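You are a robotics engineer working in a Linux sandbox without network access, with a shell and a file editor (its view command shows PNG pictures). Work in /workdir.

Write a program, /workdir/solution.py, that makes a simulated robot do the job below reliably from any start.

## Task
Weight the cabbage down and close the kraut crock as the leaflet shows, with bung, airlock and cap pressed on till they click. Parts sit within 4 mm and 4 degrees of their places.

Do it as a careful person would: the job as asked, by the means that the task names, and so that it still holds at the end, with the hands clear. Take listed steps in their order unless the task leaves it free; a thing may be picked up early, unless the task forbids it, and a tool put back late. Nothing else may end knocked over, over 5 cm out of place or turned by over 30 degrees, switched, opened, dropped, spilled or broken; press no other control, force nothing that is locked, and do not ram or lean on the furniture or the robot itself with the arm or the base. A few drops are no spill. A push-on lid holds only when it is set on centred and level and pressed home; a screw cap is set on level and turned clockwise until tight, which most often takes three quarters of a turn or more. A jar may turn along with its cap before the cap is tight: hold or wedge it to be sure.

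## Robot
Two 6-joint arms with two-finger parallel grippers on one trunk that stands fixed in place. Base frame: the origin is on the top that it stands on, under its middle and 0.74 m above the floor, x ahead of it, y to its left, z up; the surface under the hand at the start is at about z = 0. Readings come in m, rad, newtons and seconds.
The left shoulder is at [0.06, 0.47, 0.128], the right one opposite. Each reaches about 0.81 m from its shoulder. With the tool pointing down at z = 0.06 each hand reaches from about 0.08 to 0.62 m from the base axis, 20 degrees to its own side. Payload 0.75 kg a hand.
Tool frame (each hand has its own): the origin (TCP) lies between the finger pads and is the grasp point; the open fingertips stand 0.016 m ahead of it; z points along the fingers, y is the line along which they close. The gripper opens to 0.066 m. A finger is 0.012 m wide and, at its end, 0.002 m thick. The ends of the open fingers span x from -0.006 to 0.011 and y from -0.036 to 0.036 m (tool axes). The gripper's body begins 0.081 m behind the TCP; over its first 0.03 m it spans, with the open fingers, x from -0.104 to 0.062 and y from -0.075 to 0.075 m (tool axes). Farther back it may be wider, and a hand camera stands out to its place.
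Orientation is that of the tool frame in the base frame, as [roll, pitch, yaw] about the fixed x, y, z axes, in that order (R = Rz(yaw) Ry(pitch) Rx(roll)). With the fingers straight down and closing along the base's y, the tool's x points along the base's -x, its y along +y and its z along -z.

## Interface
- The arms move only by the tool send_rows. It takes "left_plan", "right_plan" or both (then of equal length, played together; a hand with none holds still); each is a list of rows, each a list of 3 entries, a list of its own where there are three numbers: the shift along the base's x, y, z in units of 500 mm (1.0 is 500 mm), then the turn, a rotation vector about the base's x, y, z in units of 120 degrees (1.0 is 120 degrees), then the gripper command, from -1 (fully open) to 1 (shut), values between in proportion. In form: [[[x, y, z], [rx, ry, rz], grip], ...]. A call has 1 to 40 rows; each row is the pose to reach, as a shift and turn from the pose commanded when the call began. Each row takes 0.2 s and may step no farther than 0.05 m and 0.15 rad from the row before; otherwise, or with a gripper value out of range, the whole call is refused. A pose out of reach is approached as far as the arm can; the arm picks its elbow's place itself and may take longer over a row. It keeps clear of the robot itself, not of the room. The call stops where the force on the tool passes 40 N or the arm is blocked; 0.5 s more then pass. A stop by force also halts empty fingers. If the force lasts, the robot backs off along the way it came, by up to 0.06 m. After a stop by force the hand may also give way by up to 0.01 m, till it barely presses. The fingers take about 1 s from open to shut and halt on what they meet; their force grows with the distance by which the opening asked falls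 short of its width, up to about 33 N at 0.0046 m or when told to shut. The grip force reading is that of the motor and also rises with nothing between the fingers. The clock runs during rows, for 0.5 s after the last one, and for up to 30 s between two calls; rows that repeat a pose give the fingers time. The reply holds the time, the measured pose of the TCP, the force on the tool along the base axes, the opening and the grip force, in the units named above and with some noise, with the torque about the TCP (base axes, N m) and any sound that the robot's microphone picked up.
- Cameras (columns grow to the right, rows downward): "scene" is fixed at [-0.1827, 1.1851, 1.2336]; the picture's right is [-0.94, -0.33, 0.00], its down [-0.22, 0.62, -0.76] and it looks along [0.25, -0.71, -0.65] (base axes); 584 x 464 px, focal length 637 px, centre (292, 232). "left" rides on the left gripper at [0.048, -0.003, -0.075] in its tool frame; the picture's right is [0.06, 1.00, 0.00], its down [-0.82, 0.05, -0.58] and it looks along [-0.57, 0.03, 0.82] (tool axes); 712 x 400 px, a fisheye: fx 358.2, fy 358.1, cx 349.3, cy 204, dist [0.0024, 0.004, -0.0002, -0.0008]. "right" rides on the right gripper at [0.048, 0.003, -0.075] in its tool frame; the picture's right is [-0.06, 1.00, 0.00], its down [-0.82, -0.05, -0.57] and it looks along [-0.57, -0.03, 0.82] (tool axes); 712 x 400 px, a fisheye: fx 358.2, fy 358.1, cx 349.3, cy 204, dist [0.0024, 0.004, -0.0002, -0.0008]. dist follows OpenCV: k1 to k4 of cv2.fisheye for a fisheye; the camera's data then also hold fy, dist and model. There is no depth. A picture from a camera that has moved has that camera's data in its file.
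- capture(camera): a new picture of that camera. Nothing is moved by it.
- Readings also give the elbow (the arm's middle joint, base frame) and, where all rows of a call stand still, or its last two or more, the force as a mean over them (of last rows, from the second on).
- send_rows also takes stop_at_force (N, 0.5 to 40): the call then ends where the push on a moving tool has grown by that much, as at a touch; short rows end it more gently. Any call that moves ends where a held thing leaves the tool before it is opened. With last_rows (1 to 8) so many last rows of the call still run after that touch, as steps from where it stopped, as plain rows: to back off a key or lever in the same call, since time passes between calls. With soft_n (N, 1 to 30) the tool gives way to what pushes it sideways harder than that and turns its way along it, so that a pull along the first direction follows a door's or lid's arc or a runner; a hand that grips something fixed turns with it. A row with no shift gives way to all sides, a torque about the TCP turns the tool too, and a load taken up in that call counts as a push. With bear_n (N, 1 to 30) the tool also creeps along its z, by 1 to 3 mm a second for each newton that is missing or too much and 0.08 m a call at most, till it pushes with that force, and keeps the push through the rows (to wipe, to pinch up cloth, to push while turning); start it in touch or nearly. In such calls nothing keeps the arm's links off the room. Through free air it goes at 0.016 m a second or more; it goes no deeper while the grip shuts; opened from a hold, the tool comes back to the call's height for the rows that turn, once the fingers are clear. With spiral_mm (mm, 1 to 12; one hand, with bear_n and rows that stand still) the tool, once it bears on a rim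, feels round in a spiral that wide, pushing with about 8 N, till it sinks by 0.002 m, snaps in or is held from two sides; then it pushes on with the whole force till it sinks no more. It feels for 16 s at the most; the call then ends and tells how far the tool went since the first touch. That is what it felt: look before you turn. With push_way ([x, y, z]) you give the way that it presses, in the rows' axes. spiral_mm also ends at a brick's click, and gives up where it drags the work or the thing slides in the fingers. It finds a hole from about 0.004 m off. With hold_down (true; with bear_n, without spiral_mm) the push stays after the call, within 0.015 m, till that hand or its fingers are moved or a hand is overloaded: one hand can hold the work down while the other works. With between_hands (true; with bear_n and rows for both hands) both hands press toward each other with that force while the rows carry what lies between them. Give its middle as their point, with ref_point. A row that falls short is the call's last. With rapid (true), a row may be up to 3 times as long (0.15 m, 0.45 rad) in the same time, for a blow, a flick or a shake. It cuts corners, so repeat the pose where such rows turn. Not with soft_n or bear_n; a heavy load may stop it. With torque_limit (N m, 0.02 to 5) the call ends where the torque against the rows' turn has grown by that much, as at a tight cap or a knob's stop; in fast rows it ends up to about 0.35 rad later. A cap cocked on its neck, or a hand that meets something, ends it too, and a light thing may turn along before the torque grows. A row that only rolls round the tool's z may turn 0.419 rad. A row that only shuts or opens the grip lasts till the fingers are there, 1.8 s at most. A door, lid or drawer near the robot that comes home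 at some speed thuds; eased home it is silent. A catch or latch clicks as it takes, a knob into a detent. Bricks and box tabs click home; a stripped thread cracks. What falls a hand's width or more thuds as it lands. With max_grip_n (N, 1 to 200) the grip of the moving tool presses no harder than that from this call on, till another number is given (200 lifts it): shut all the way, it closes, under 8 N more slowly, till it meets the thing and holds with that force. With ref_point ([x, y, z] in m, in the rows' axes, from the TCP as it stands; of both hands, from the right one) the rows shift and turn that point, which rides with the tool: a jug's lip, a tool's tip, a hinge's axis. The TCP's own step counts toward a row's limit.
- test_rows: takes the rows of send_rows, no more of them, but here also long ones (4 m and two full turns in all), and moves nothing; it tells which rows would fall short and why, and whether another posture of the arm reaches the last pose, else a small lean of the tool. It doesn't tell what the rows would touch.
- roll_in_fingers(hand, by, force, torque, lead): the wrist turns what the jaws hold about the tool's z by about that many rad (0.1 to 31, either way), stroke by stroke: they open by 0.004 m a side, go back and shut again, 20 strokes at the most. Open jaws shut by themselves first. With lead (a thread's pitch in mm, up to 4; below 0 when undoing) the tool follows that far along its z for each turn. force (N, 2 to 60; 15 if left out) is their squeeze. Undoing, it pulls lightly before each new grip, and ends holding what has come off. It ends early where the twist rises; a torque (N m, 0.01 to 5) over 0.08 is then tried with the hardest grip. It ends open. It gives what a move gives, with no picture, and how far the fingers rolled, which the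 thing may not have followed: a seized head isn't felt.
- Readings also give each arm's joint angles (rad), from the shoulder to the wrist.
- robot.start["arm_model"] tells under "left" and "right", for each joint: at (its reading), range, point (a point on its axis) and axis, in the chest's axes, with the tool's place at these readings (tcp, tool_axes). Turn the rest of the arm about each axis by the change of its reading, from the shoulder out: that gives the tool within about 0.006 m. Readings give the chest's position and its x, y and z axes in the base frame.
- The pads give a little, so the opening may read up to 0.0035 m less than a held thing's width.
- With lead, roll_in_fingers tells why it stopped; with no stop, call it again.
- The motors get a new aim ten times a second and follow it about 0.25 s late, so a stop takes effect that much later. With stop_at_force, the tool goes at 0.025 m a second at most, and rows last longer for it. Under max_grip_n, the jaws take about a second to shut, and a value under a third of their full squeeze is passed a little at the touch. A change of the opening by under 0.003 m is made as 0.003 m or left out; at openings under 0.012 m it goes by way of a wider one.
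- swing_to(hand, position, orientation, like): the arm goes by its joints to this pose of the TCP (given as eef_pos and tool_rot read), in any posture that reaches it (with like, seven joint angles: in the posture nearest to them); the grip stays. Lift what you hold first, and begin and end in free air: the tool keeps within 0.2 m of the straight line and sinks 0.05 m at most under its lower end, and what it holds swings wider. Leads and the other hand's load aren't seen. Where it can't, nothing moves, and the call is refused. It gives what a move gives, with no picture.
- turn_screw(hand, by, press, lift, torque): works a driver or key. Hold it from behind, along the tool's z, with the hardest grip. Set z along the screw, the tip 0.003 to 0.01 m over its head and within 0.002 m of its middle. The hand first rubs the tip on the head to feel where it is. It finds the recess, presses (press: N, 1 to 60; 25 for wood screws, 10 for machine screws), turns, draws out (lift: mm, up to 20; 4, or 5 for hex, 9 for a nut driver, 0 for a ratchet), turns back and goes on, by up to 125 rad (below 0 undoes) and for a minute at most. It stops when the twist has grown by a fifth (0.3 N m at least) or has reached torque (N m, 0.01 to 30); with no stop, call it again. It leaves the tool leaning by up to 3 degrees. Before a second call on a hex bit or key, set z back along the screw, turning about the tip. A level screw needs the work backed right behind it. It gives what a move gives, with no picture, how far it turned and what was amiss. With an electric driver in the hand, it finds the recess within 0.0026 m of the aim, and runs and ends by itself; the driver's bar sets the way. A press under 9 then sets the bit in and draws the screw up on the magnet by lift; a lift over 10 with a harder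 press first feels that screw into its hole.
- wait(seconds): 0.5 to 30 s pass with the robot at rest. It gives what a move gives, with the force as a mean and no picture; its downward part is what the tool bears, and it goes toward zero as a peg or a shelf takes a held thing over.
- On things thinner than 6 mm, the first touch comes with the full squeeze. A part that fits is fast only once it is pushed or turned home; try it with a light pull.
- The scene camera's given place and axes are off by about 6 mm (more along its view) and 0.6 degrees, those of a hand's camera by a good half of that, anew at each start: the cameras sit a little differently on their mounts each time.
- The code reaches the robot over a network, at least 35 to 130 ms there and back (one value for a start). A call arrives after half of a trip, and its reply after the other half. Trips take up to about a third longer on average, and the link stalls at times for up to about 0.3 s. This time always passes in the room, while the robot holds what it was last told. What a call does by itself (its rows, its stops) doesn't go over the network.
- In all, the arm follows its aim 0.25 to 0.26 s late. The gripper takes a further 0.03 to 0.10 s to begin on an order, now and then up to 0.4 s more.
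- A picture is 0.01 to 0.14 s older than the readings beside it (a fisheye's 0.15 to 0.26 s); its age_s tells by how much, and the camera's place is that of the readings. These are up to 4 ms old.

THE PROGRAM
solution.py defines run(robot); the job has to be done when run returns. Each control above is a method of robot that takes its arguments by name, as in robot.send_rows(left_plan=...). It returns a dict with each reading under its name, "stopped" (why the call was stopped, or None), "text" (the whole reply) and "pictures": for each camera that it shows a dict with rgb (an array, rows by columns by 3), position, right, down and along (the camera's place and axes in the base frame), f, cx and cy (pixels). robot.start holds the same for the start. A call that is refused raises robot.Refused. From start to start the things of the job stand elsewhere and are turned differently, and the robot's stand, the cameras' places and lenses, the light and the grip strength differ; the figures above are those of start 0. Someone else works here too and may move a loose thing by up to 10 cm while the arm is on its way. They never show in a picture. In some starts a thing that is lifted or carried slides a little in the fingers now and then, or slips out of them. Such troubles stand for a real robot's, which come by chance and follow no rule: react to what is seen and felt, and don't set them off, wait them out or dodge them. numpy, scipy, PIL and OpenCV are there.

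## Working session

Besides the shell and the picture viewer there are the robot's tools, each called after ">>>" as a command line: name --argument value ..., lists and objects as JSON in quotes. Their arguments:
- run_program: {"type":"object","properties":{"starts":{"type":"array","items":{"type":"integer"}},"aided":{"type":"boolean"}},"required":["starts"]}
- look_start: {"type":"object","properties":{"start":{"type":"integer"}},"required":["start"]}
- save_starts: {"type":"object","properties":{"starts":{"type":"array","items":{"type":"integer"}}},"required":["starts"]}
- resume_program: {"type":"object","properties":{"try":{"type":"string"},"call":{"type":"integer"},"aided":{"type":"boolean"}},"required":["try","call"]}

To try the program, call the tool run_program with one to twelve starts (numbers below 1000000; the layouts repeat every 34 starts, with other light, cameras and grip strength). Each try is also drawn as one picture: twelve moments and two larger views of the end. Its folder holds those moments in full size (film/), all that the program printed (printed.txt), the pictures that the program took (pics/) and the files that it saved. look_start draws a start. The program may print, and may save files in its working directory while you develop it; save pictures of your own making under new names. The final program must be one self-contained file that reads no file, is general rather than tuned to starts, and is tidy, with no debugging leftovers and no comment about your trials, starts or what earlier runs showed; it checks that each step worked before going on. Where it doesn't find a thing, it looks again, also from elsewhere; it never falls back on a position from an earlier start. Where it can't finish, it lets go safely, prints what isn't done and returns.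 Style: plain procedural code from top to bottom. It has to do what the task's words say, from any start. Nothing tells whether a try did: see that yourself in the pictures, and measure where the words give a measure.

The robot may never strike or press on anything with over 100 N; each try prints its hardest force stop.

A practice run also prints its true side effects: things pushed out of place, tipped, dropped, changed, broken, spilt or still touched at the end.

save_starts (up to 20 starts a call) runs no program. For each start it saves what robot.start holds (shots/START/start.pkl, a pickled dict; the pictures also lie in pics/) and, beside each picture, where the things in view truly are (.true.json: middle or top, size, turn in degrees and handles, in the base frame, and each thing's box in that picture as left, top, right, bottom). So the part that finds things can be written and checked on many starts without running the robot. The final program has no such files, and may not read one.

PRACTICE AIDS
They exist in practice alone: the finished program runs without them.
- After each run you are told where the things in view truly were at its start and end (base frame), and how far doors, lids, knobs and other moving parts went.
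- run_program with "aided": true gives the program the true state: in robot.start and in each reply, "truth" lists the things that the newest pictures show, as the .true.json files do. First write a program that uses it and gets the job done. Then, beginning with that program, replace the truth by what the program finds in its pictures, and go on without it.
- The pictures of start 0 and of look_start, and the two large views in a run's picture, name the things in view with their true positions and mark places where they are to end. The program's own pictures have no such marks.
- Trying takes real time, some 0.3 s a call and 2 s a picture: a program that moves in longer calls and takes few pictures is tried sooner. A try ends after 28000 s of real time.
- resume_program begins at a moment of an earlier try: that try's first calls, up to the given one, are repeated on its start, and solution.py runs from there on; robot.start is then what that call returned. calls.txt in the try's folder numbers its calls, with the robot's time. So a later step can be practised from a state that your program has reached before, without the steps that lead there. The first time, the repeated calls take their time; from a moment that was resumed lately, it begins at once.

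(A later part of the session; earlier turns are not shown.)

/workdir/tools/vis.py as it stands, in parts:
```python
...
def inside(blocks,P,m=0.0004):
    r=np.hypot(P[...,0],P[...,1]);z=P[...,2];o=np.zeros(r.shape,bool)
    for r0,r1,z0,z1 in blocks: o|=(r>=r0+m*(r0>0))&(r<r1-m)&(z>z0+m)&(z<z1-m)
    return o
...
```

>>> run_program --starts '[314,315,316,317,318,319,320,321,322,323,324,325]' --aided true

```text
start 314: the program ran to its end; ended at 824 s after 399 calls; force stops 0; side effects: none; picture: runs/027_start314/film.png
truly, at the start (base frame, m): kraut crock middle [0.261, -0.012, 0.066], turned -88.0 degrees; wooden follower middle [0.247, 0.198, 0.022], turned 11.0 degrees; half weight middle [0.426, 0.349, 0.017], turned 92.0 degrees; half weight middle [0.086, 0.222, 0.017], turned -177.0 degrees; rubber gasket middle [0.432, 0.182, 0.018], turned -78.0 degrees; crock lid middle [0.176, -0.216, 0.019], turned 103.0 degrees; red float middle [0.31, -0.289, 0.017], turned 168.0 degrees; rubber bung middle [0.459, -0.073, 0.014], turned -169.0 degrees; airlock middle [0.247, -0.377, 0.018], turned 92.0 degrees; airlock cap middle [0.332, -0.384, 0.007], turned -53.0 degrees; ring rest middle [0.432, 0.182, 0.008], turned -78.0 degrees; drying block middle [0.405, -0.165, 0.015], turned -90.0 degrees; leaflet middle [0.649, -0.086, 0.133], turned -94.0 degrees
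truly, at the end (base frame, m): kraut crock middle [0.261, -0.012, 0.066], turned -88.0 degrees; rubber gasket middle [0.261, -0.011, 0.124], turned -154.0 degrees; crock lid middle [0.261, -0.012, 0.138], turned -125.0 degrees; red float middle [0.26, -0.013, 0.207], turned 99.0 degrees; rubber bung middle [0.261, -0.012, 0.156], turned -139.0 degrees; airlock middle [0.261, -0.012, 0.189], turned -75.0 degrees; airlock cap middle [0.261, -0.012, 0.227], turned 110.0 degrees; cabbage middle [0.3, 0.565, 0.068], turned -70.0 degrees; pickling salt box middle [0.3, -0.55, 0.055], turned -98.0 degrees; kraut tamper middle [0.48, -0.52, 0.127], turned -90.0 degrees; cabbage middle [0.5, 0.545, 0.068], turned 50.0 degrees

start 315: the program ran to its end; ended at 947 s after 432 calls; force stops 0; side effects: none; picture: runs/027_start315/film.png
truly, at the start (base frame, m): kraut crock middle [0.233, -0.007, 0.066], turned -112.0 degrees; wooden follower middle [0.188, 0.22, 0.022], turned -88.0 degrees; half weight middle [0.222, 0.371, 0.017], turned -156.0 degrees; half weight middle [0.438, 0.381, 0.017], turned 172.0 degrees; rubber gasket middle [0.423, 0.146, 0.018], turned -90.0 degrees; crock lid middle [0.171, -0.253, 0.019], turned -146.0 degrees; red float middle [0.378, -0.294, 0.017], turned -164.0 degrees; rubber bung middle [0.457, -0.109, 0.014], turned 162.0 degrees; airlock middle [0.446, -0.002, 0.018], turned -111.0 degrees; airlock cap middle [0.516, -0.279, 0.007], turned -135.0 degrees; drying block middle [0.413, -0.177, 0.015], turned -90.0 degrees; ring rest middle [0.423, 0.146, 0.008], turned -90.0 degrees; leaflet middle [0.638, 0.041, 0.133], turned -84.0 degrees; cabbage middle [0.3, 0.565, 0.068], turned -70.0 degrees
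truly, at the end (base frame, m): kraut crock middle [0.233, -0.007, 0.066], turned -112.0 degrees; rubber gasket middle [0.234, -0.007, 0.124], turned 170.0 degrees; crock lid middle [0.233, -0.007, 0.138], turned 117.0 degrees; red float middle [0.231, -0.008, 0.207], turned 135.0 degrees; rubber bung middle [0.233, -0.007, 0.156], turned -163.0 degrees; airlock middle [0.233, -0.007, 0.189], turned 64.0 degrees; airlock cap middle [0.233, -0.007, 0.227], turned -11.0 degrees; pickling salt box middle [0.3, -0.55, 0.055], turned -98.0 degrees; cabbage middle [0.3, 0.565, 0.068], turned -70.0 degrees; kraut tamper middle [0.48, -0.52, 0.127], turned -90.0 degrees; cabbage middle [0.5, 0.545, 0.068], turned 50.0 degrees
Placing the gasket: the left arm was stopped: stopped in row 13 (left hand): the held thing left the tool; the commanded pose is now the measured one.

start 316: the program ran to its end; ended at 814 s after 400 calls; force stops 0; side effects: none; picture: runs/027_start316/film.png
truly, at the start (base frame, m): kraut crock middle [0.208, 0.026, 0.066], turned 97.0 degrees; wooden follower middle [0.18, 0.249, 0.022], turned -164.0 degrees; half weight middle [0.244, 0.393, 0.017], turned -3.0 degrees; half weight middle [0.478, 0.317, 0.017], turned -84.0 degrees; rubber gasket middle [0.347, 0.233, 0.018], turned -92.0 degrees; crock lid middle [0.278, -0.175, 0.019], turned -90.0 degrees; red float middle [0.152, -0.202, 0.017], turned 30.0 degrees; rubber bung middle [0.473, -0.248, 0.014], turned -160.0 degrees; airlock middle [0.402, -0.304, 0.018], turned 39.0 degrees; airlock cap middle [0.213, -0.404, 0.007], turned -66.0 degrees; ring rest middle [0.347, 0.233, 0.008], turned -92.0 degrees; pickling salt box middle [0.3, -0.55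, 0.055], turned -98.0 degrees; kraut tamper middle [0.48, -0.52, 0.127], turned -90.0 degrees; leaflet middle [0.652, -0.003, 0.133], turned -92.0 degrees; drying block middle [0.405, -0.165, 0.015], turned -90.0 degrees
truly, at the end (base frame, m): kraut crock middle [0.208, 0.026, 0.066], turned 97.0 degrees; rubber gasket middle [0.208, 0.026, 0.124], turned -3.0 degrees; crock lid middle [0.208, 0.025, 0.138], turned -133.0 degrees; red float middle [0.208, 0.024, 0.207], turned -43.0 degrees; rubber bung middle [0.208, 0.025, 0.156], turned -98.0 degrees; airlock middle [0.208, 0.025, 0.189], turned -61.0 degrees; airlock cap middle [0.208, 0.025, 0.227], turned -166.0 degrees; cabbage middle [0.3, 0.565, 0.068], turned -70.0 degrees; pickling salt box middle [0.3, -0.55, 0.055], turned -98.0 degrees; kraut tamper middle [0.48, -0.52, 0.127], turned -90.0 degrees; cabbage middle [0.5, 0.545, 0.068], turned 50.0 degrees

start 317: the program ran to its end; ended at 865 s after 400 calls; force stops 0; side effects: none; picture: runs/027_start317/film.png
truly, at the start (base frame, m): kraut crock middle [0.271, -0.009, 0.066], turned -93.0 degrees; wooden follower middle [0.227, 0.176, 0.022], turned -107.0 degrees; half weight middle [0.244, 0.383, 0.017], turned -43.0 degrees; half weight middle [0.455, 0.339, 0.017], turned 134.0 degrees; rubber gasket middle [0.426, 0.177, 0.018], turned -89.0 degrees; crock lid middle [0.176, -0.201, 0.019], turned 176.0 degrees; red float middle [0.222, -0.413, 0.017], turned 93.0 degrees; rubber bung middle [0.413, 0.02, 0.014], turned -130.0 degrees; airlock middle [0.252, -0.333, 0.018], turned -113.0 degrees; airlock cap middle [0.393, -0.348, 0.007], turned -44.0 degrees; ring rest middle [0.426, 0.177,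 0.008], turned -89.0 degrees; drying block middle [0.405, -0.165, 0.015], turned -90.0 degrees; leaflet middle [0.626, -0.092, 0.133], turned -88.0 degrees
truly, at the end (base frame, m): kraut crock middle [0.271, -0.009, 0.066], turned -93.0 degrees; rubber gasket middle [0.272, -0.009, 0.124], turned -151.0 degrees; crock lid middle [0.271, -0.011, 0.138], turned 178.0 degrees; red float middle [0.27, -0.01, 0.207], turned -35.0 degrees; rubber bung middle [0.271, -0.011, 0.156], turned -122.0 degrees; airlock middle [0.271, -0.011, 0.189], turned -61.0 degrees; airlock cap middle [0.271, -0.011, 0.227], turned 33.0 degrees; cabbage middle [0.3, 0.565, 0.068], turned -70.0 degrees; pickling salt box middle [0.3, -0.55, 0.055], turned -98.0 degrees; kraut tamper middle [0.48, -0.52, 0.127], turned -90.0 degrees; cabbage middle [0.5, 0.545, 0.068], turned 50.0 degrees

start 318: the program ran to its end; ended at 870 s after 420 calls; force stops 0; side effects: none; picture: runs/027_start318/film.png
truly, at the start (base frame, m): kraut crock middle [0.248, -0.002, 0.066], turned -92.0 degrees; wooden follower middle [0.188, 0.155, 0.022], turned -178.0 degrees; half weight middle [0.118, 0.32, 0.017], turned 85.0 degrees; half weight middle [0.415, 0.354, 0.017], turned 120.0 degrees; rubber gasket middle [0.397, 0.183, 0.018], turned -91.0 degrees; crock lid middle [0.149, -0.302, 0.019], turned 30.0 degrees; red float middle [0.338, -0.356, 0.017], turned -179.0 degrees; rubber bung middle [0.329, -0.292, 0.014], turned 34.0 degrees; airlock middle [0.422, -0.046, 0.018], turned 43.0 degrees; airlock cap middle [0.319, -0.229, 0.007], turned -160.0 degrees; ring rest middle [0.397, 0.183, 0.008], turned -91.0 degrees; drying block middle [0.405, -0.165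, 0.015], turned -90.0 degrees; leaflet middle [0.63, -0.107, 0.133], turned -83.0 degrees; cabbage middle [0.3, 0.565, 0.068], turned -70.0 degrees
truly, at the end (base frame, m): kraut crock middle [0.248, -0.002, 0.066], turned -92.0 degrees; rubber gasket middle [0.247, -0.002, 0.124], turned -151.0 degrees; crock lid middle [0.247, -0.004, 0.138], turned -99.0 degrees; red float middle [0.247, -0.005, 0.207], turned -30.0 degrees; rubber bung middle [0.247, -0.004, 0.156], turned -95.0 degrees; airlock middle [0.247, -0.004, 0.189], turned -75.0 degrees; airlock cap middle [0.247, -0.004, 0.227], turned 124.0 degrees; cabbage middle [0.3, 0.565, 0.068], turned -70.0 degrees; pickling salt box middle [0.3, -0.55, 0.055], turned -98.0 degrees; kraut tamper middle [0.48, -0.52, 0.127], turned -90.0 degrees; cabbage middle [0.5, 0.545, 0.068], turned 50.0 degrees

start 319: the program ran to its end; ended at 948 s after 426 calls; force stops 0; side effects: none; picture: runs/027_start319/film.png
truly, at the start (base frame, m): kraut crock middle [0.256, 0.001, 0.066], turned -92.0 degrees; wooden follower middle [0.248, 0.171, 0.022], turned -93.0 degrees; half weight middle [0.093, 0.196, 0.017], turned 139.0 degrees; half weight middle [0.31, 0.347, 0.017], turned -39.0 degrees; rubber gasket middle [0.439, 0.159, 0.018], turned -90.0 degrees; crock lid middle [0.157, -0.285, 0.019], turned 69.0 degrees; red float middle [0.39, -0.067, 0.017], turned -87.0 degrees; rubber bung middle [0.463, -0.231, 0.014], turned -163.0 degrees; airlock middle [0.443, -0.047, 0.018], turned 48.0 degrees; airlock cap middle [0.474, -0.146, 0.007], turned 74.0 degrees; ring rest middle [0.439, 0.159, 0.008], turned -90.0 degrees; pickling salt box middle [0.3, -0.55, 0.055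], turned -98.0 degrees; kraut tamper middle [0.48, -0.52, 0.127], turned -90.0 degrees; cabbage middle [0.3, 0.565, 0.068], turned -70.0 degrees; cabbage middle [0.5, 0.545, 0.068], turned 50.0 degrees; leaflet middle [0.637, -0.022, 0.133], turned -92.0 degrees
truly, at the end (base frame, m): kraut crock middle [0.256, 0.001, 0.066], turned -92.0 degrees; rubber gasket middle [0.256, 0.002, 0.124], turned -149.0 degrees; crock lid middle [0.256, 0.0, 0.138], turned -16.0 degrees; red float middle [0.255, 0.0, 0.207], turned -84.0 degrees; rubber bung middle [0.256, 0.0, 0.156], turned -25.0 degrees; airlock middle [0.256, 0.0, 0.189], turned -60.0 degrees; airlock cap middle [0.256, 0.0, 0.227], turned 180.0 degrees; cabbage middle [0.3, 0.565, 0.068], turned -70.0 degrees; pickling salt box middle [0.3, -0.55, 0.055], turned -98.0 degrees; kraut tamper middle [0.48, -0.52, 0.127], turned -90.0 degrees; cabbage middle [0.5, 0.545, 0.068], turned 50.0 degrees
Placing the weight 1: the weight 1 is not where it was.

start 320: the program ran to its end; ended at 850 s after 407 calls; force stops 0; side effects: none; picture: runs/027_start320/film.png
truly, at the start (base frame, m): kraut crock middle [0.28, -0.1, 0.066], turned -90.0 degrees; wooden follower middle [0.168, 0.099, 0.022], turned 47.0 degrees; half weight middle [0.26, 0.25, 0.017], turned 169.0 degrees; half weight middle [0.5, 0.233, 0.017], turned 116.0 degrees; rubber gasket middle [0.42, 0.055, 0.018], turned -90.0 degrees; crock lid middle [0.139, -0.293, 0.019], turned -93.0 degrees; red float middle [0.333, -0.297, 0.017], turned -153.0 degrees; rubber bung middle [0.27, -0.414, 0.014], turned -109.0 degrees; airlock middle [0.477, -0.26, 0.018], turned 81.0 degrees; airlock cap middle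 [0.456, -0.406, 0.007], turned -51.0 degrees; kraut tamper middle [0.48, -0.62, 0.127], turned -90.0 degrees; ring rest middle [0.42, 0.055, 0.008], turned -90.0 degrees; pickling salt box middle [0.3, -0.65, 0.055], turned -98.0 degrees; drying block middle [0.405, -0.265, 0.015], turned -90.0 degrees; leaflet middle [0.632, -0.083, 0.133], turned -84.0 degrees; cabbage middle [0.3, 0.465, 0.068], turned -70.0 degrees
truly, at the end (base frame, m): kraut crock middle [0.28, -0.1, 0.066], turned -90.0 degrees; rubber gasket middle [0.28, -0.1, 0.124], turned -121.0 degrees; crock lid middle [0.28, -0.1, 0.138], turned 99.0 degrees; red float middle [0.281, -0.099, 0.207], turned 167.0 degrees; rubber bung middle [0.28, -0.1, 0.156], turned -157.0 degrees; airlock middle [0.28, -0.1, 0.189], turned -75.0 degrees; airlock cap middle [0.28, -0.1, 0.227], turned 69.0 degrees; cabbage middle [0.3, 0.465, 0.068], turned -70.0 degrees; pickling salt box middle [0.3, -0.65, 0.055], turned -98.0 degrees; cabbage middle [0.5, 0.445, 0.068], turned 50.0 degrees; kraut tamper middle [0.48, -0.62, 0.127], turned -90.0 degrees; drying block middle [0.405, -0.265, 0.015], turned -90.0 degrees

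start 321: the program ran to its end; ended at 1027 s after 472 calls; force stops 0; side effects: none; picture: runs/027_start321/film.png
truly, at the start (base frame, m): kraut crock middle [0.28, 0.0, 0.066], turned -90.0 degrees; wooden follower middle [0.211, 0.16, 0.022], turned -92.0 degrees; half weight middle [0.201, 0.316, 0.017], turned 166.0 degrees; half weight middle [0.545, 0.308, 0.017], turned 29.0 degrees; rubber gasket middle [0.42, 0.155, 0.018], turned -90.0 degrees; crock lid middle [0.173, -0.297, 0.019], turned -101.0 degrees; red float middle [0.312, -0.386, 0.017], turned 126.0 degrees; rubber bung middle [0.241, -0.122, 0.014], turned -49.0 degrees; airlock middle [0.428, -0.07, 0.018], turned -31.0 degrees; airlock cap middle [0.347, -0.275, 0.007], turned 0.0 degrees; ring rest middle [0.42, 0.155, 0.008], turned -90.0 degrees; pickling salt box middle [0.3, -0.55, 0.055], turned -98.0 degrees; kraut tamper middle [0.48, -0.52, 0.127], turned -90.0 degrees; drying block middle [0.428, -0.164, 0.015], turned -73.0 degrees
truly, at the end (base frame, m): kraut crock middle [0.28, 0.0, 0.066], turned -90.0 degrees; rubber gasket middle [0.279, 0.001, 0.124], turned -121.0 degrees; crock lid middle [0.28, -0.001, 0.138], turned 21.0 degrees; red float middle [0.279, -0.001, 0.207], turned -32.0 degrees; rubber bung middle [0.28, -0.001, 0.156], turned -38.0 degrees; airlock middle [0.28, -0.001, 0.189], turned -79.0 degrees; airlock cap middle [0.28, -0.001, 0.227], turned -60.0 degrees; cabbage middle [0.3, 0.565, 0.068], turned -70.0 degrees; pickling salt box middle [0.3, -0.55, 0.055], turned -98.0 degrees; kraut tamper middle [0.48, -0.52, 0.127], turned -90.0 degrees; cabbage middle [0.5, 0.545, 0.068], turned 50.0 degrees
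Placing the bung: the bung can't be set down as it is held.

start 322: the program ran to its end; ended at 899 s after 429 calls; force stops 0; side effects: none; picture: runs/027_start322/film.png
truly, at the start (base frame, m): kraut crock middle [0.203, -0.012, 0.066], turned -85.0 degrees; wooden follower middle [0.204, 0.205, 0.022], turned -108.0 degrees; half weight middle [0.045, 0.192, 0.017], turned -104.0 degrees; half weight middle [0.279, 0.362, 0.017], turned 12.0 degrees; rubber gasket middle [0.39, 0.105, 0.018], turned -108.0 degrees; crock lid middle [0.087, -0.223, 0.019], turned 53.0 degrees; red float middle [0.317, -0.241, 0.017], turned -171.0 degrees; rubber bung middle [0.268, -0.178, 0.014], turned 82.0 degrees; airlock middle [0.451, -0.196, 0.018], turned -90.0 degrees; airlock cap middle [0.251, -0.409, 0.007], turned 57.0 degrees; kraut tamper middle [0.43, -0.52, 0.127], turned -90.0 degrees; pickling salt box middle [0.25, -0.55, 0.055], turned -98.0 degrees; ring rest middle [0.39, 0.105, 0.008], turned -108.0 degrees; leaflet middle [0.601, -0.028, 0.133], turned -90.0 degrees; drying block middle [0.37, -0.143, 0.015], turned -55.0 degrees
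truly, at the end (base frame, m): kraut crock middle [0.203, -0.012, 0.066], turned -85.0 degrees; crock lid middle [0.203, -0.01, 0.138], turned -72.0 degrees; red float middle [0.203, -0.012, 0.207], turned 115.0 degrees; rubber bung middle [0.203, -0.01, 0.156], turned 113.0 degrees; airlock middle [0.203, -0.01, 0.189], turned -68.0 degrees; airlock cap middle [0.203, -0.01, 0.227], turned -59.0 degrees; cabbage middle [0.25, 0.565, 0.068], turned -70.0 degrees; pickling salt box middle [0.25, -0.55, 0.055], turned -98.0 degrees; kraut tamper middle [0.43, -0.52, 0.127], turned -90.0 degrees; cabbage middle [0.45, 0.545, 0.068], turned 50.0 degrees
Placing the lid: the lid is not where it was.

start 323: the program ran to its end; ended at 856 s after 396 calls; force stops 0; side effects: none; picture: runs/027_start323/film.png
truly, at the start (base frame, m): kraut crock middle [0.255, -0.02, 0.066], turned -81.0 degrees; wooden follower middle [0.182, 0.196, 0.022], turned 52.0 degrees; half weight middle [0.297, 0.384, 0.017], turned -175.0 degrees; half weight middle [0.53, 0.351, 0.017], turned -59.0 degrees; rubber gasket middle [0.405, 0.187, 0.018], turned -86.0 degrees; crock lid middle [0.13, -0.212, 0.019], turned 176.0 degrees; red float middle [0.408, -0.416, 0.017], turned 26.0 degrees; rubber bung middle [0.393, -0.31, 0.014], turned 108.0 degrees; airlock middle [0.435, -0.009, 0.018], turned 130.0 degrees; airlock cap middle [0.205, -0.351, 0.007], turned -122.0 degrees; ring rest middle [0.405, 0.187, 0.008], turned -86.0 degrees; pickling salt box middle [0.3, -0.55, 0.055], turned -98.0 degrees; kraut tamper middle [0.48, -0.52, 0.127], turned -90.0 degrees; drying block middle [0.423, -0.122, 0.015], turned -74.0 degrees; leaflet middle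 [0.607, -0.125, 0.133], turned -90.0 degrees; cabbage middle [0.3, 0.565, 0.068], turned -70.0 degrees
truly, at the end (base frame, m): kraut crock middle [0.255, -0.02, 0.066], turned -81.0 degrees; rubber gasket middle [0.255, -0.02, 0.124], turned -129.0 degrees; crock lid middle [0.255, -0.02, 0.138], turned 61.0 degrees; red float middle [0.256, -0.02, 0.207], turned -151.0 degrees; rubber bung middle [0.255, -0.02, 0.156], turned 49.0 degrees; airlock middle [0.255, -0.02, 0.189], turned -60.0 degrees; airlock cap middle [0.255, -0.02, 0.227], turned 133.0 degrees; cabbage middle [0.3, 0.565, 0.068], turned -70.0 degrees; pickling salt box middle [0.3, -0.55, 0.055], turned -98.0 degrees; kraut tamper middle [0.48, -0.52, 0.127], turned -90.0 degrees; cabbage middle [0.5, 0.545, 0.068], turned 50.0 degrees

start 324: the program ran to its end; ended at 976 s after 430 calls; force stops 0; side effects: none; picture: runs/027_start324/film.png
truly, at the start (base frame, m): kraut crock middle [0.222, -0.098, 0.066], turned 0.0 degrees; wooden follower middle [0.176, 0.063, 0.022], turned 3.0 degrees; half weight middle [0.357, 0.263, 0.017], turned 18.0 degrees; half weight middle [0.096, 0.213, 0.017], turned 19.0 degrees; rubber gasket middle [0.41, 0.03, 0.018], turned -88.0 degrees; crock lid middle [0.183, -0.332, 0.019], turned -179.0 degrees; red float middle [0.37, -0.441, 0.017], turned -175.0 degrees; rubber bung middle [0.405, -0.182, 0.014], turned 176.0 degrees; airlock middle [0.32, -0.514, 0.018], turned -114.0 degrees; airlock cap middle [0.459, -0.431, 0.007], turned 104.0 degrees; cabbage middle [0.3, 0.465, 0.068], turned -70.0 degrees; pickling salt box middle [0.3, -0.65, 0.055], turned -98.0 degrees; cabbage middle [0.5, 0.445, 0.068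], turned 50.0 degrees; kraut tamper middle [0.48, -0.62, 0.127], turned -90.0 degrees; drying block middle [0.405, -0.265, 0.015], turned -90.0 degrees
truly, at the end (base frame, m): kraut crock middle [0.222, -0.098, 0.066], turned 0.0 degrees; rubber gasket middle [0.222, -0.098, 0.124], turned -132.0 degrees; crock lid middle [0.223, -0.099, 0.138], turned 123.0 degrees; red float middle [0.223, -0.097, 0.207], turned 61.0 degrees; rubber bung middle [0.223, -0.099, 0.156], turned -3.0 degrees; airlock middle [0.223, -0.099, 0.189], turned -60.0 degrees; airlock cap middle [0.223, -0.099, 0.227], turned 14.0 degrees; cabbage middle [0.3, 0.465, 0.068], turned -70.0 degrees; pickling salt box middle [0.3, -0.65, 0.055], turned -98.0 degrees; cabbage middle [0.5, 0.445, 0.068], turned 50.0 degrees; kraut tamper middle [0.48, -0.62, 0.127], turned -90.0 degrees; drying block middle [0.405, -0.265, 0.015], turned -90.0 degrees
Placing the weight 1: the weight 1 is not where it was.

start 325: the program ran to its end; ended at 1182 s after 584 calls; force stops 0; side effects: none; picture: runs/027_start325/film.png
truly, at the start (base frame, m): kraut crock middle [0.28, 0.0, 0.066], turned -90.0 degrees; wooden follower middle [0.23, 0.215, 0.022], turned -101.0 degrees; half weight middle [0.221, 0.383, 0.017], turned 167.0 degrees; half weight middle [0.554, 0.313, 0.017], turned 57.0 degrees; rubber gasket middle [0.451, 0.11, 0.018], turned -92.0 degrees; crock lid middle [0.135, -0.264, 0.019], turned -175.0 degrees; red float middle [0.211, -0.111, 0.017], turned -8.0 degrees; rubber bung middle [0.403, -0.349, 0.014], turned -91.0 degrees; airlock middle [0.458, -0.111, 0.018], turned 94.0 degrees; airlock cap middle [0.58, -0.295, 0.007], turned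 -57.0 degrees; drying block middle [0.405, -0.165, 0.015], turned -90.0 degrees; ring rest middle [0.451, 0.11, 0.008], turned -92.0 degrees; cabbage middle [0.3, 0.565, 0.068], turned -70.0 degrees; cabbage middle [0.5, 0.545, 0.068], turned 50.0 degrees; leaflet middle [0.654, -0.007, 0.133], turned -86.0 degrees
truly, at the end (base frame, m): kraut crock middle [0.28, 0.0, 0.066], turned -90.0 degrees; rubber gasket middle [0.281, 0.001, 0.124], turned -122.0 degrees; crock lid middle [0.282, 0.002, 0.138], turned -102.0 degrees; red float middle [0.281, 0.0, 0.207], turned 81.0 degrees; rubber bung middle [0.282, 0.002, 0.156], turned -79.0 degrees; airlock middle [0.282, 0.002, 0.189], turned -45.0 degrees; airlock cap middle [0.282, 0.002, 0.227], turned 3.0 degrees; cabbage middle [0.3, 0.565, 0.068], turned -70.0 degrees; pickling salt box middle [0.3, -0.55, 0.055], turned -98.0 degrees; kraut tamper middle [0.48, -0.52, 0.127], turned -90.0 degrees; cabbage middle [0.5, 0.545, 0.068], turned 50.0 degrees
Placing the lid: the lid is not where it was.
Placing the bung: the bung doesn't go home.
```

```bash
cd /workdir && cp old/clean_026.py solution.py
export OMP_NUM_THREADS=1 OPENBLAS_NUM_THREADS=1; python tools/truthchk.py 027; echo; grep -n "bung" runs/027_start325/log.txt | cut -c1-220 | head -40; echo; awk '/== bung/{f=1} /== airlock/{f=0} f' runs/027_start325/log.txt | cut -c1-170 | head -70
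```

```text
start314 fol 1.4/0 w1 1.0/0 w2 1.3/0 (yaw -1) gas 1.0/0 lid 0.0/0 bun 0.0/0 air 0.0/0 flo 1.4/0 cap 0.0/0 
start315 fol 1.0/0 w1 1.4/0 w2 2.0/0 (yaw 0) gas 1.0/180!! lid 0.0/0 bun 0.0/0 air 0.0/0 flo 2.2/0 cap 0.0/0 
start316 fol 1.0/0 w1 1.0/0 w2 0.0/0 (yaw 0) gas 0.0/0 lid 1.0/0 bun 1.0/0 air 1.0/0 flo 2.0/0 cap 1.0/0 
start317 fol 1.0/0 w1 2.0/0 w2 0.2/0 (yaw -1) gas 1.0/0 lid 2.0/0 bun 2.0/0 air 2.0/0 flo 1.4/0 cap 2.0/0 
start318 fol 1.0/0 w1 1.3/0 w2 1.6/0 (yaw 0) gas 1.0/0 lid 2.2/0 bun 2.2/0 air 2.2/0 flo 3.2/0 cap 2.2/0 
start319 fol 1.0/0 w1 1.7/0 w2 0.5/0 (yaw -1) gas 1.0/0 lid 1.0/0 bun 1.0/0 air 1.0/0 flo 1.4/0 cap 1.0/0 
start320 fol 0.0/0 w1 0.5/0 w2 1.7/0 (yaw 1) gas 0.0/0 lid 0.0/0 bun 0.0/0 air 0.0/0 flo 1.4/0 cap 0.0/0 
start321 fol 1.0/0 w1 0.3/0 w2 0.3/0 (yaw 0) gas 1.4/0 lid 1.0/0 bun 1.0/0 air 1.0/0 flo 1.4/0 cap 1.0/0 
start322 fol 1.0/0 w1 1.7/0 w2 1.9/0 (yaw 0) gas 1.0/0 lid 2.0/0 bun 2.0/0 air 2.0/0 flo 0.0/0 cap 2.0/0 
start323 fol 0.0/0 w1 0.2/0 w2 1.0/0 (yaw 0) gas 0.0/0 lid 0.0/0 bun 0.0/0 air 0.0/0 flo 1.0/0 cap 0.0/0 
start324 fol 1.0/0 w1 2.6/0 w2 2.0/0 (yaw 0) gas 0.0/0 lid 1.4/0 bun 1.4/0 air 1.4/0 flo 1.4/0 cap 1.4/0 
start325 fol 0.0/0 w1 2.0/0 w2 1.5/0 (yaw 2) gas 1.4/0 lid 2.8/0 bun 2.8/0 air 2.8/0 flo 1.0/0 cap 2.8/0 

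16:[37 270s]   find bung [(3.57, [0.69, 0.76, 0.74, 0.74, 0.73], [406.0, -350.0, -0.0], 0)]
127:[259 743s] == bung 3.2335 None
130:[267 756s] gripped bung 0.0234 32.9 [ 1.  -1.2  0.7 -1.  -8.2 -5. ]
132:[270 761s]    TRUTH bung [0.406, -0.351, 0.17] [0.156, 0.184] tilt 0 yaw -90.0 | est [ 412.  -346.1  148.6] tilt 6.5
135:[274 773s]    TRUTH bung [0.283, 0.0, 0.19] [0.174, 0.207] tilt 7 yaw 44.0 | est [280.8  -0.7 167. ] tilt 1.7
161:[305 846s]    TRUTH bung [0.287, 0.001, 0.196] [0.174, 0.219] tilt 30 yaw 51.0 | est [281.8  -0.5 168.8] tilt 0.1
164:[309 854s]    TRUTH bung [0.287, 0.0, 0.196] [0.173, 0.218] tilt 30 yaw 50.0 | est [281.5  -1.2 168.1] tilt 0.2
188:[334 922s]    TRUTH bung [0.288, 0.002, 0.199] [0.175, 0.224] tilt 40 yaw 54.0 | est [281.6   0.1 169.8] tilt 0.1
191:[338 929s]    TRUTH bung [0.287, 0.001, 0.199] [0.174, 0.223] tilt 40 yaw 54.0 | est [281.    0.2 169.5] tilt 0.2
220:[368 1017s]    TRUTH bung [0.288, 0.0, 0.2] [0.174, 0.225] tilt 49 yaw 59.0 | est [281.7  -1.1 168.8] tilt 0.1
223:[372 1027s]    TRUTH bung [0.288, 0.0, 0.199] [0.174, 0.225] tilt 49 yaw 59.0 | est [294.   -0.5 162.4] tilt 6.8
235:[385 1047s]    TRUTH bung [0.28, 0.0, 0.205] [0.18, 0.229] tilt 44 yaw 52.0 | est [282.2  -0.2 167.7] tilt 0.3
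236:Placing the bung: the bung doesn't go home.
238:[389 1062s]    TRUTH bung [0.281, 0.001, 0.216] [0.191, 0.241] tilt 44 yaw 52.0 | est [282.3   0.6 178.8] tilt 0.3
240:[392 1079s]    TRUTH bung [0.238, -0.248, 0.066] [0.041, 0.091] tilt 44 yaw 157.0 | est [ 239.2 -248.9   29. ] tilt 0.2
244:[416 1139s]   find bung [(2.69, [0.71, 0.77, 0.66, 0.67], [249.0, -243.0, 16.0], 90), (1.06, [0.51], [95.0, -338.0, 32.0], 90)]
245:[416 1140s] == bung 5.1499 None
248:[425 1158s] gripped bung 0.0238 33.2 [-0.8  0.1 -0.4  2.7  1.5 -1.8]
250:[428 1164s]    TRUTH bung [0.255, -0.253, 0.172] [0.152, 0.192] tilt 90 yaw 33.0 | est [ 247.8 -239.7  169.8] tilt 88.1
253:[433 1179s]    TRUTH bung [0.282, -0.002, 0.182] [0.168, 0.197] tilt 2 yaw -79.0 | est [282.2  -3.6 168.7] tilt 1.5
271:[455 1230s] seated? bung 2 [0.1 0.2 0.3] 0.1773
272:[455 1230s]    TRUTH bung [0.281, 0.001, 0.156] [0.142, 0.17] tilt 0 yaw -79.0 | est [281.8  -0.  142.6] tilt 0.2

[259 743s] == bung 3.2335 None
[259 743s]    right lean 7.8028 7.5 [ 0.4  0.3  1.9 -0.1  1.1 -0.6] [1.1 0.5 1.  0.1 1.5 2.4]
[261 750s]     support [np.True_, np.True_]
[267 756s] gripped bung 0.0234 32.9 [ 1.  -1.2  0.7 -1.  -8.2 -5. ]
[270 761s]     gauge ['right'] [20.  41.6] [  -8.1   -0.1    6.2   -7.6 -126.6  -53.2]
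[270 761s]    TRUTH bung [0.406, -0.351, 0.17] [0.156, 0.184] tilt 0 yaw -90.0 | est [ 412.  -346.1  148.6] tilt 6.5
[274 773s]     support [np.True_, np.True_, np.True_, np.True_]
[274 773s]     gauge ['left', 'right'] [20.  26.7] [ -0.4   0.3   1.4 -17.4  16.3 -18.3]
[274 773s]    TRUTH bung [0.283, 0.0, 0.19] [0.174, 0.207] tilt 7 yaw 44.0 | est [280.8  -0.7 167. ] tilt 1.7
[279 779s] aligned [-0.4  0.  18.9 -1.7  1.2 -0.8]
[280 780s]       lower 0 [-0.3  0.  16.9 -1.6  0.2 -0.6] [ 7.8 17.4  3.9] 0.0297 0
[281 781s]       lower 0 [-0.3 -0.3 15.1 -1.8  1.1  1.5] [ 6.3 17.2  4.7] 0.0297 0
[282 783s]       lower 0 [-0.3 -0.3 12.8 -2.   2.1  2.6] [ 6.8 17.2  3.8] 0.0297 0
[283 785s]       lower 0 [-0.3 -0.4 10.5 -2.   2.1  2.8] [ 6.9 16.6  3.9] 0.0297 0
[284 786s]       lower 0 [-0.4 -0.6  8.5 -2.   2.2  3. ] [ 6.8 17.7  4.1] 0.0297 0
[285 787s]       lower 0 [0.  0.3 6.2 2.2 0.8 3. ] [ 7.1 14.1  4.4] 0.0297 0
[286 789s]       lower 0 [-0.1  0.3  4.   5.8 -2.7  1. ] [0.5 3.5 0.4] 0.0297 0
[287 791s]       lower 0 [-0.1  0.4  4.   5.8 -2.7  1. ] [-1.2 -3.6  4.1] 0.0297 0
[288 794s]       lower 3 [-0.3  0.5  3.9  5.8 -2.7  1. ] [-3.  -7.8  2.4] 0.0297 0
[289 797s]       lower 6 [-0.5  0.6  3.7  5.9 -2.7 -1. ] [0.9 1.  8.7] 0.0297 0
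[290 800s]       lower 9 [-0.4  0.7  3.7  6.1 -4.6  1. ] [ 2.2  6.5 15.2] 0.0297 0
[291 802s]       lower 12 [-0.4  0.7  3.7  3.1 -4.1  1.3] [-4.9 -9.9  8.2] 0.0297 0
[292 805s]       lower 15 [-0.3  0.7  3.6  3.3 -6.1  3.4] [-4.5 -7.8 11.4] 0.0297 0
[293 811s]       lower 18 [-1.1  0.3  3.2  3.2 -5.1  5.4] [-5.2 -9.3 12.6] 0.0297 0
[294 815s]       lower 21 [-1.1  0.4  3.2  1.3 -5.4  4.9] [-4.4 -9.5 12.5] 0.0297 0
[295 820s]       lower 24 [-1.1  0.6  3.1  3.1 -4.1  3.4] [-0.3  3.2 23.6] 0.0297 0
[296 822s]       lower 27 [-1.4  0.7  2.9  5.  -3.8  3.9] [-1.1  0.2 23.2] 0.0297 0
[297 825s]       lower 30 [-2.   0.7  2.3  2.9 -3.1  5.4] [ -6.3 -12.3  15.9] 0.0297 0
[298 828s]       lower 33 [-2.4  1.   1.8  2.1 -3.2  1.2] [-1.9  1.2 24.5] 0.0297 0
[299 831s]       lower 36 [-6.1 -0.9 -3.2 -5.5  7.9  5.2] [-1.9  2.1 28.4] 0.0297 0
[300 833s]       lower 34 [-8.2 -1.  -5.8 -7.7  9.6  6.9] [-4.  -1.8 30.6] 0.0297 0
[301 836s]       lower 32 [-8.2 -1.  -5.8 -7.7  9.6  6.9] [-3.7 -2.9 29.7] 0.0297 0
[302 839s]       lower 35 [-8.1 -0.7 -5.9 -3.5  8.2  5.8] [-2.8  1.3 34.7] 0.0297 0
[305 846s]     gauge ['left', 'right'] [20. 20.] [0. 0. 0. 0. 0. 0.]
[305 846s]    TRUTH bung [0.287, 0.001, 0.196] [0.174, 0.219] tilt 30 yaw 51.0 | est [281.8  -0.5 168.8] tilt 0.1
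[309 854s]     support [np.True_, np.True_, np.True_, np.True_]
[309 854s]     gauge ['left', 'right'] [20.  28.8] [0. 0. 0. 0. 0. 0.]
[309 854s]    TRUTH bung [0.287, 0.0, 0.196] [0.173, 0.218] tilt 30 yaw 50.0 | est [281.5  -1.2 168.1] tilt 0.2
[310 856s] aligned [-0.3  0.  18.7  2.4  2.  -4.2]
[311 857s]       lower 0 [-0.2  0.4 16.7  4.4  1.3 -1.6] [ 4.6 13.9  5.1] 0.0297 0
[312 858s]       lower 0 [ 0.9 -1.6 11.  -5.7 -4.2 -1.5] [4.4 9.5 4.9] 0.0297 0
[313 859s]       lower 0 [-0.4 -0.1  7.2 -1.6  1.4  1.7] [3.3 5.4 4.6] 0.0297 0
[314 860s]       lower 0 [-0.3 -0.2  3.3 -1.7  1.4  4. ] [ 5.8 15.2  3.7] 0.0297 0
[315 863s]       lower 0 [-0.5 -0.6  0.5 -2.8  2.3  4. ] [ 6.1 15.9  3.8] 0.0297 0
[316 867s]       lower 0 [-0.5 -0.1  0.3  2.4  1.1  3.2] [ 5.2 11.8  5.1] 0.0297 0
[317 869s]       lower 3 [-0.9  0.4  0.1  5.1 -2.5 -1.3] [2.5 6.3 9.6] 0.0297 0
[318 872s]       lower 6 [-1.2  0.6 -0.1  4.1 -2.7  1.5] [-1.3 -0.4  6.8] 0.0297 0
[319 876s]       lower 9 [-1.6  0.9 -1.   3.  -2.8  6.3] [-3.8 -7.5  6. ] 0.0297 0
[320 880s]       lower 12 [-2.1  1.2 -1.3  6.1 -3.4  4.1] [-3.7 -5.5 10. ] 0.0297 0
[321 882s]       lower 15 [-2.4  0.7 -1.1  0.7 -0.1  2.8] [-4.7 -9.6  7. ] 0.0297 0
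[322 885s]       lower 18 [-2.7  0.9 -1.3  6.1 -2.3  2.1] [-1.5 -1.1 17.8] 0.0297 0
[323 888s]       lower 21 [-3.1  0.7 -2.  -1.2  0.6  0.4] [ -6.4 -10.6  12.3] 0.0297 0
[324 891s]       lower 24 [-3.5  0.8 -2.3  4.9 -1.5  4.9] [-3.4 -5.3 18.8] 0.0297 0
[325 894s]       lower 27 [-3.9  1.1 -2.4  4.8 -0.5  4.9] [-5.6 -9.6 15.5] 0.0297 0
[326 897s]       lower 30 [-4.4  0.8 -2.6 -1.4  1.6  4.5] [ -7.4 -12.3  15.7] 0.0297 0
[327 901s]       lower 33 [-4.9  0.6 -3.2 -1.4  1.6  5.6] [-4.3 -5.7 23.9] 0.0297 0
[328 905s]       lower 36 [-7.7 -0.4 -7.  -8.7  4.6  8.3] [-3.9 -1.9 27.3] 0.0297 0
[329 908s]       lower 34 [-7.7 -0.3 -7.  -8.7  4.6  8.3] [-4.6 -2.1 29.9] 0.0297 0
[330 911s]       lower 37 [-7.6 -0.1 -7.  -4.6  3.2  9.2] [-4.9 -3.1 31.4] 0.0297 0
[331 914s]       lower 40 [-7.5  0.1 -7.  -4.6  3.2  9.2] [-4.1 -3.4 33.5] 0.0297 0
[334 922s]     gauge ['left', 'right'] [20. 20.] [0. 0. 0. 0. 0. 0.]
[334 922s]    TRUTH bung [0.288, 0.002, 0.199] [0.175, 0.224] tilt 40 yaw 54.0 | est [281.6   0.1 169.8] tilt 0.1
[338 928s]     support [np.True_, np.True_, np.True_, np.True_]
[338 929s]     gauge ['left', 'right'] [20. 20.] [0. 0. 0. 0. 0. 0.]
[338 929s]    TRUTH bung [0.287, 0.001, 0.199] [0.174, 0.223] tilt 40 yaw 54.0 | est [281.    0.2 169.5] tilt 0.2
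[339 930s] aligned [-0.1 -0.1 19.2  0.1  2.7 -0.7]
[340 931s]       lower 0 [-0.3 -0.3 17.5  0.1  2.7 -0.6] [ 7.  17.2  4.3] 0.0297 0
[341 933s]       lower 0 [-0.3 -0.2 15.8  2.2  2.1 -2. ] [ 6.4 17.2  4.7] 0.0297 0
[342 935s]       lower 0 [-0.1  0.1 10.1 -1.7 -4.5 -0.6] [3.9 9.2 3.9] 0.0297 0
[343 937s]       lower 0 [-0.6  0.7  8.2  0.8 -1.1 -1.9] [ 3.5 10.4  3.9] 0.0297 0
```

```bash
cd /workdir && awk '/== bung/{f=1} /== airlock/{f=0} f' runs/027_start321/log.txt | grep -v lower | cut -c1-220 | head -40
```

```text
[251 746s] == bung 4.0165 None
[251 746s]    right lean 22.5223 22.5 [0.9 0.2 2.  0.5 0.8 1.6] [ 1.2  0.3  1.3 -0.3  1.2 -2.4]
[254 757s]     support [np.True_, np.True_]
[262 766s] gripped bung 0.0251 32.9 [ 0.4  0.3 -0.3  1.5 -2.  -1.3]
[265 774s]     gauge ['right'] [20.  38.4] [  -6.8   -0.8   -1.6   28.  -249.7   19.5]
[265 774s]    TRUTH bung [0.242, -0.121, 0.17] [0.155, 0.184] tilt 0 yaw -49.0 | est [ 245.9 -128.7  153.9] tilt 14.8
[270 800s]     support [np.True_, np.True_, np.True_, np.True_]
[270 800s]     gauge ['left', 'right'] [30.  30.2] [ 0.3  0.4 -0.2 -2.5  1.6  6.6]
[270 800s]    TRUTH bung [0.284, 0.001, 0.187] [0.168, 0.205] tilt 14 yaw -139.0 | est [282.6  -1.1 170.3] tilt 0.4
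[271 802s] aligned [ 0.5  0.  18.7  1.1  1.2 -3.1]
[281 820s]     gauge ['left', 'right'] [43.1 50.5] [ 1.3 -0.5 -2.5  1.2 -9.   5.6]
[281 820s]    TRUTH bung [0.283, 0.001, 0.183] [0.165, 0.202] tilt 14 yaw -138.0 | est [281.4  -1.5 169.7] tilt 0.7
Placing the bung: the bung can't be set down as it is held.
[285 834s]     gauge ['right'] [65.5 66.4] [ 0.  -0.   0.   0.2  0.2 -1.6]
[285 834s]    TRUTH bung [0.284, 0.0, 0.199] [0.181, 0.218] tilt 14 yaw -138.0 | est [281.8  -1.5 185.6] tilt 0.5
[287 847s]     gauge ['right'] [63.3 64.1] [ 0.   0.  -0.1  2.2 -0.3 -5.1]
[287 847s]    TRUTH bung [0.2, -0.365, 0.043] [0.025, 0.062] tilt 15 yaw 72.0 | est [ 203.2 -364.1   29.6] tilt 0.0
[293 857s]       opened 0.04 0.0407 0.1
[302 881s] == bung 3.8273 None
[302 881s]    right lean 22.0256 22.5 [ 0.6 -0.1  2.4  0.   1.2  0.1] [1.  0.4 1.3 0.3 1.2 2.3]
[305 890s]     support [np.True_, np.True_]
[311 902s] gripped bung 0.0247 32.8 [-1.1 -0.3 -0.  -0.9 -1.1  1.1]
[314 910s]     gauge ['right'] [20.  39.7] [  1.9  -0.7  -0.    7.5  61.9 -25. ]
[314 910s]    TRUTH bung [0.196, -0.369, 0.17] [0.156, 0.184] tilt 1 yaw 69.0 | est [ 197.6 -370.6  155.8] tilt 3.6
[318 923s]     support [np.True_, np.True_, np.True_, np.True_]
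[318 923s]     gauge ['left', 'right'] [49.9 57.6] [  1.7   1.3  -0.9 -30.1  52.5  -0.1]
[318 923s]    TRUTH bung [0.281, 0.0, 0.181] [0.166, 0.197] tilt 3 yaw -37.0 | est [282.8   1.3 169.2] tilt 3.3
[319 926s] aligned [ 0.9  0.6 18.4  2.7 -2.6 -4.2]
[337 988s]       opened 0.04 0.0395 0.1
[341 996s] seated? bung 2 [-0.1 -0.6 -0.1] 0.1301
[341 996s]    TRUTH bung [0.28, -0.001, 0.156] [0.142, 0.17] tilt 0 yaw -38.0 | est [281.7  -1.3 142.3] tilt 0.1
[347 1019s]    ends airlock [53.5  4.2]
```

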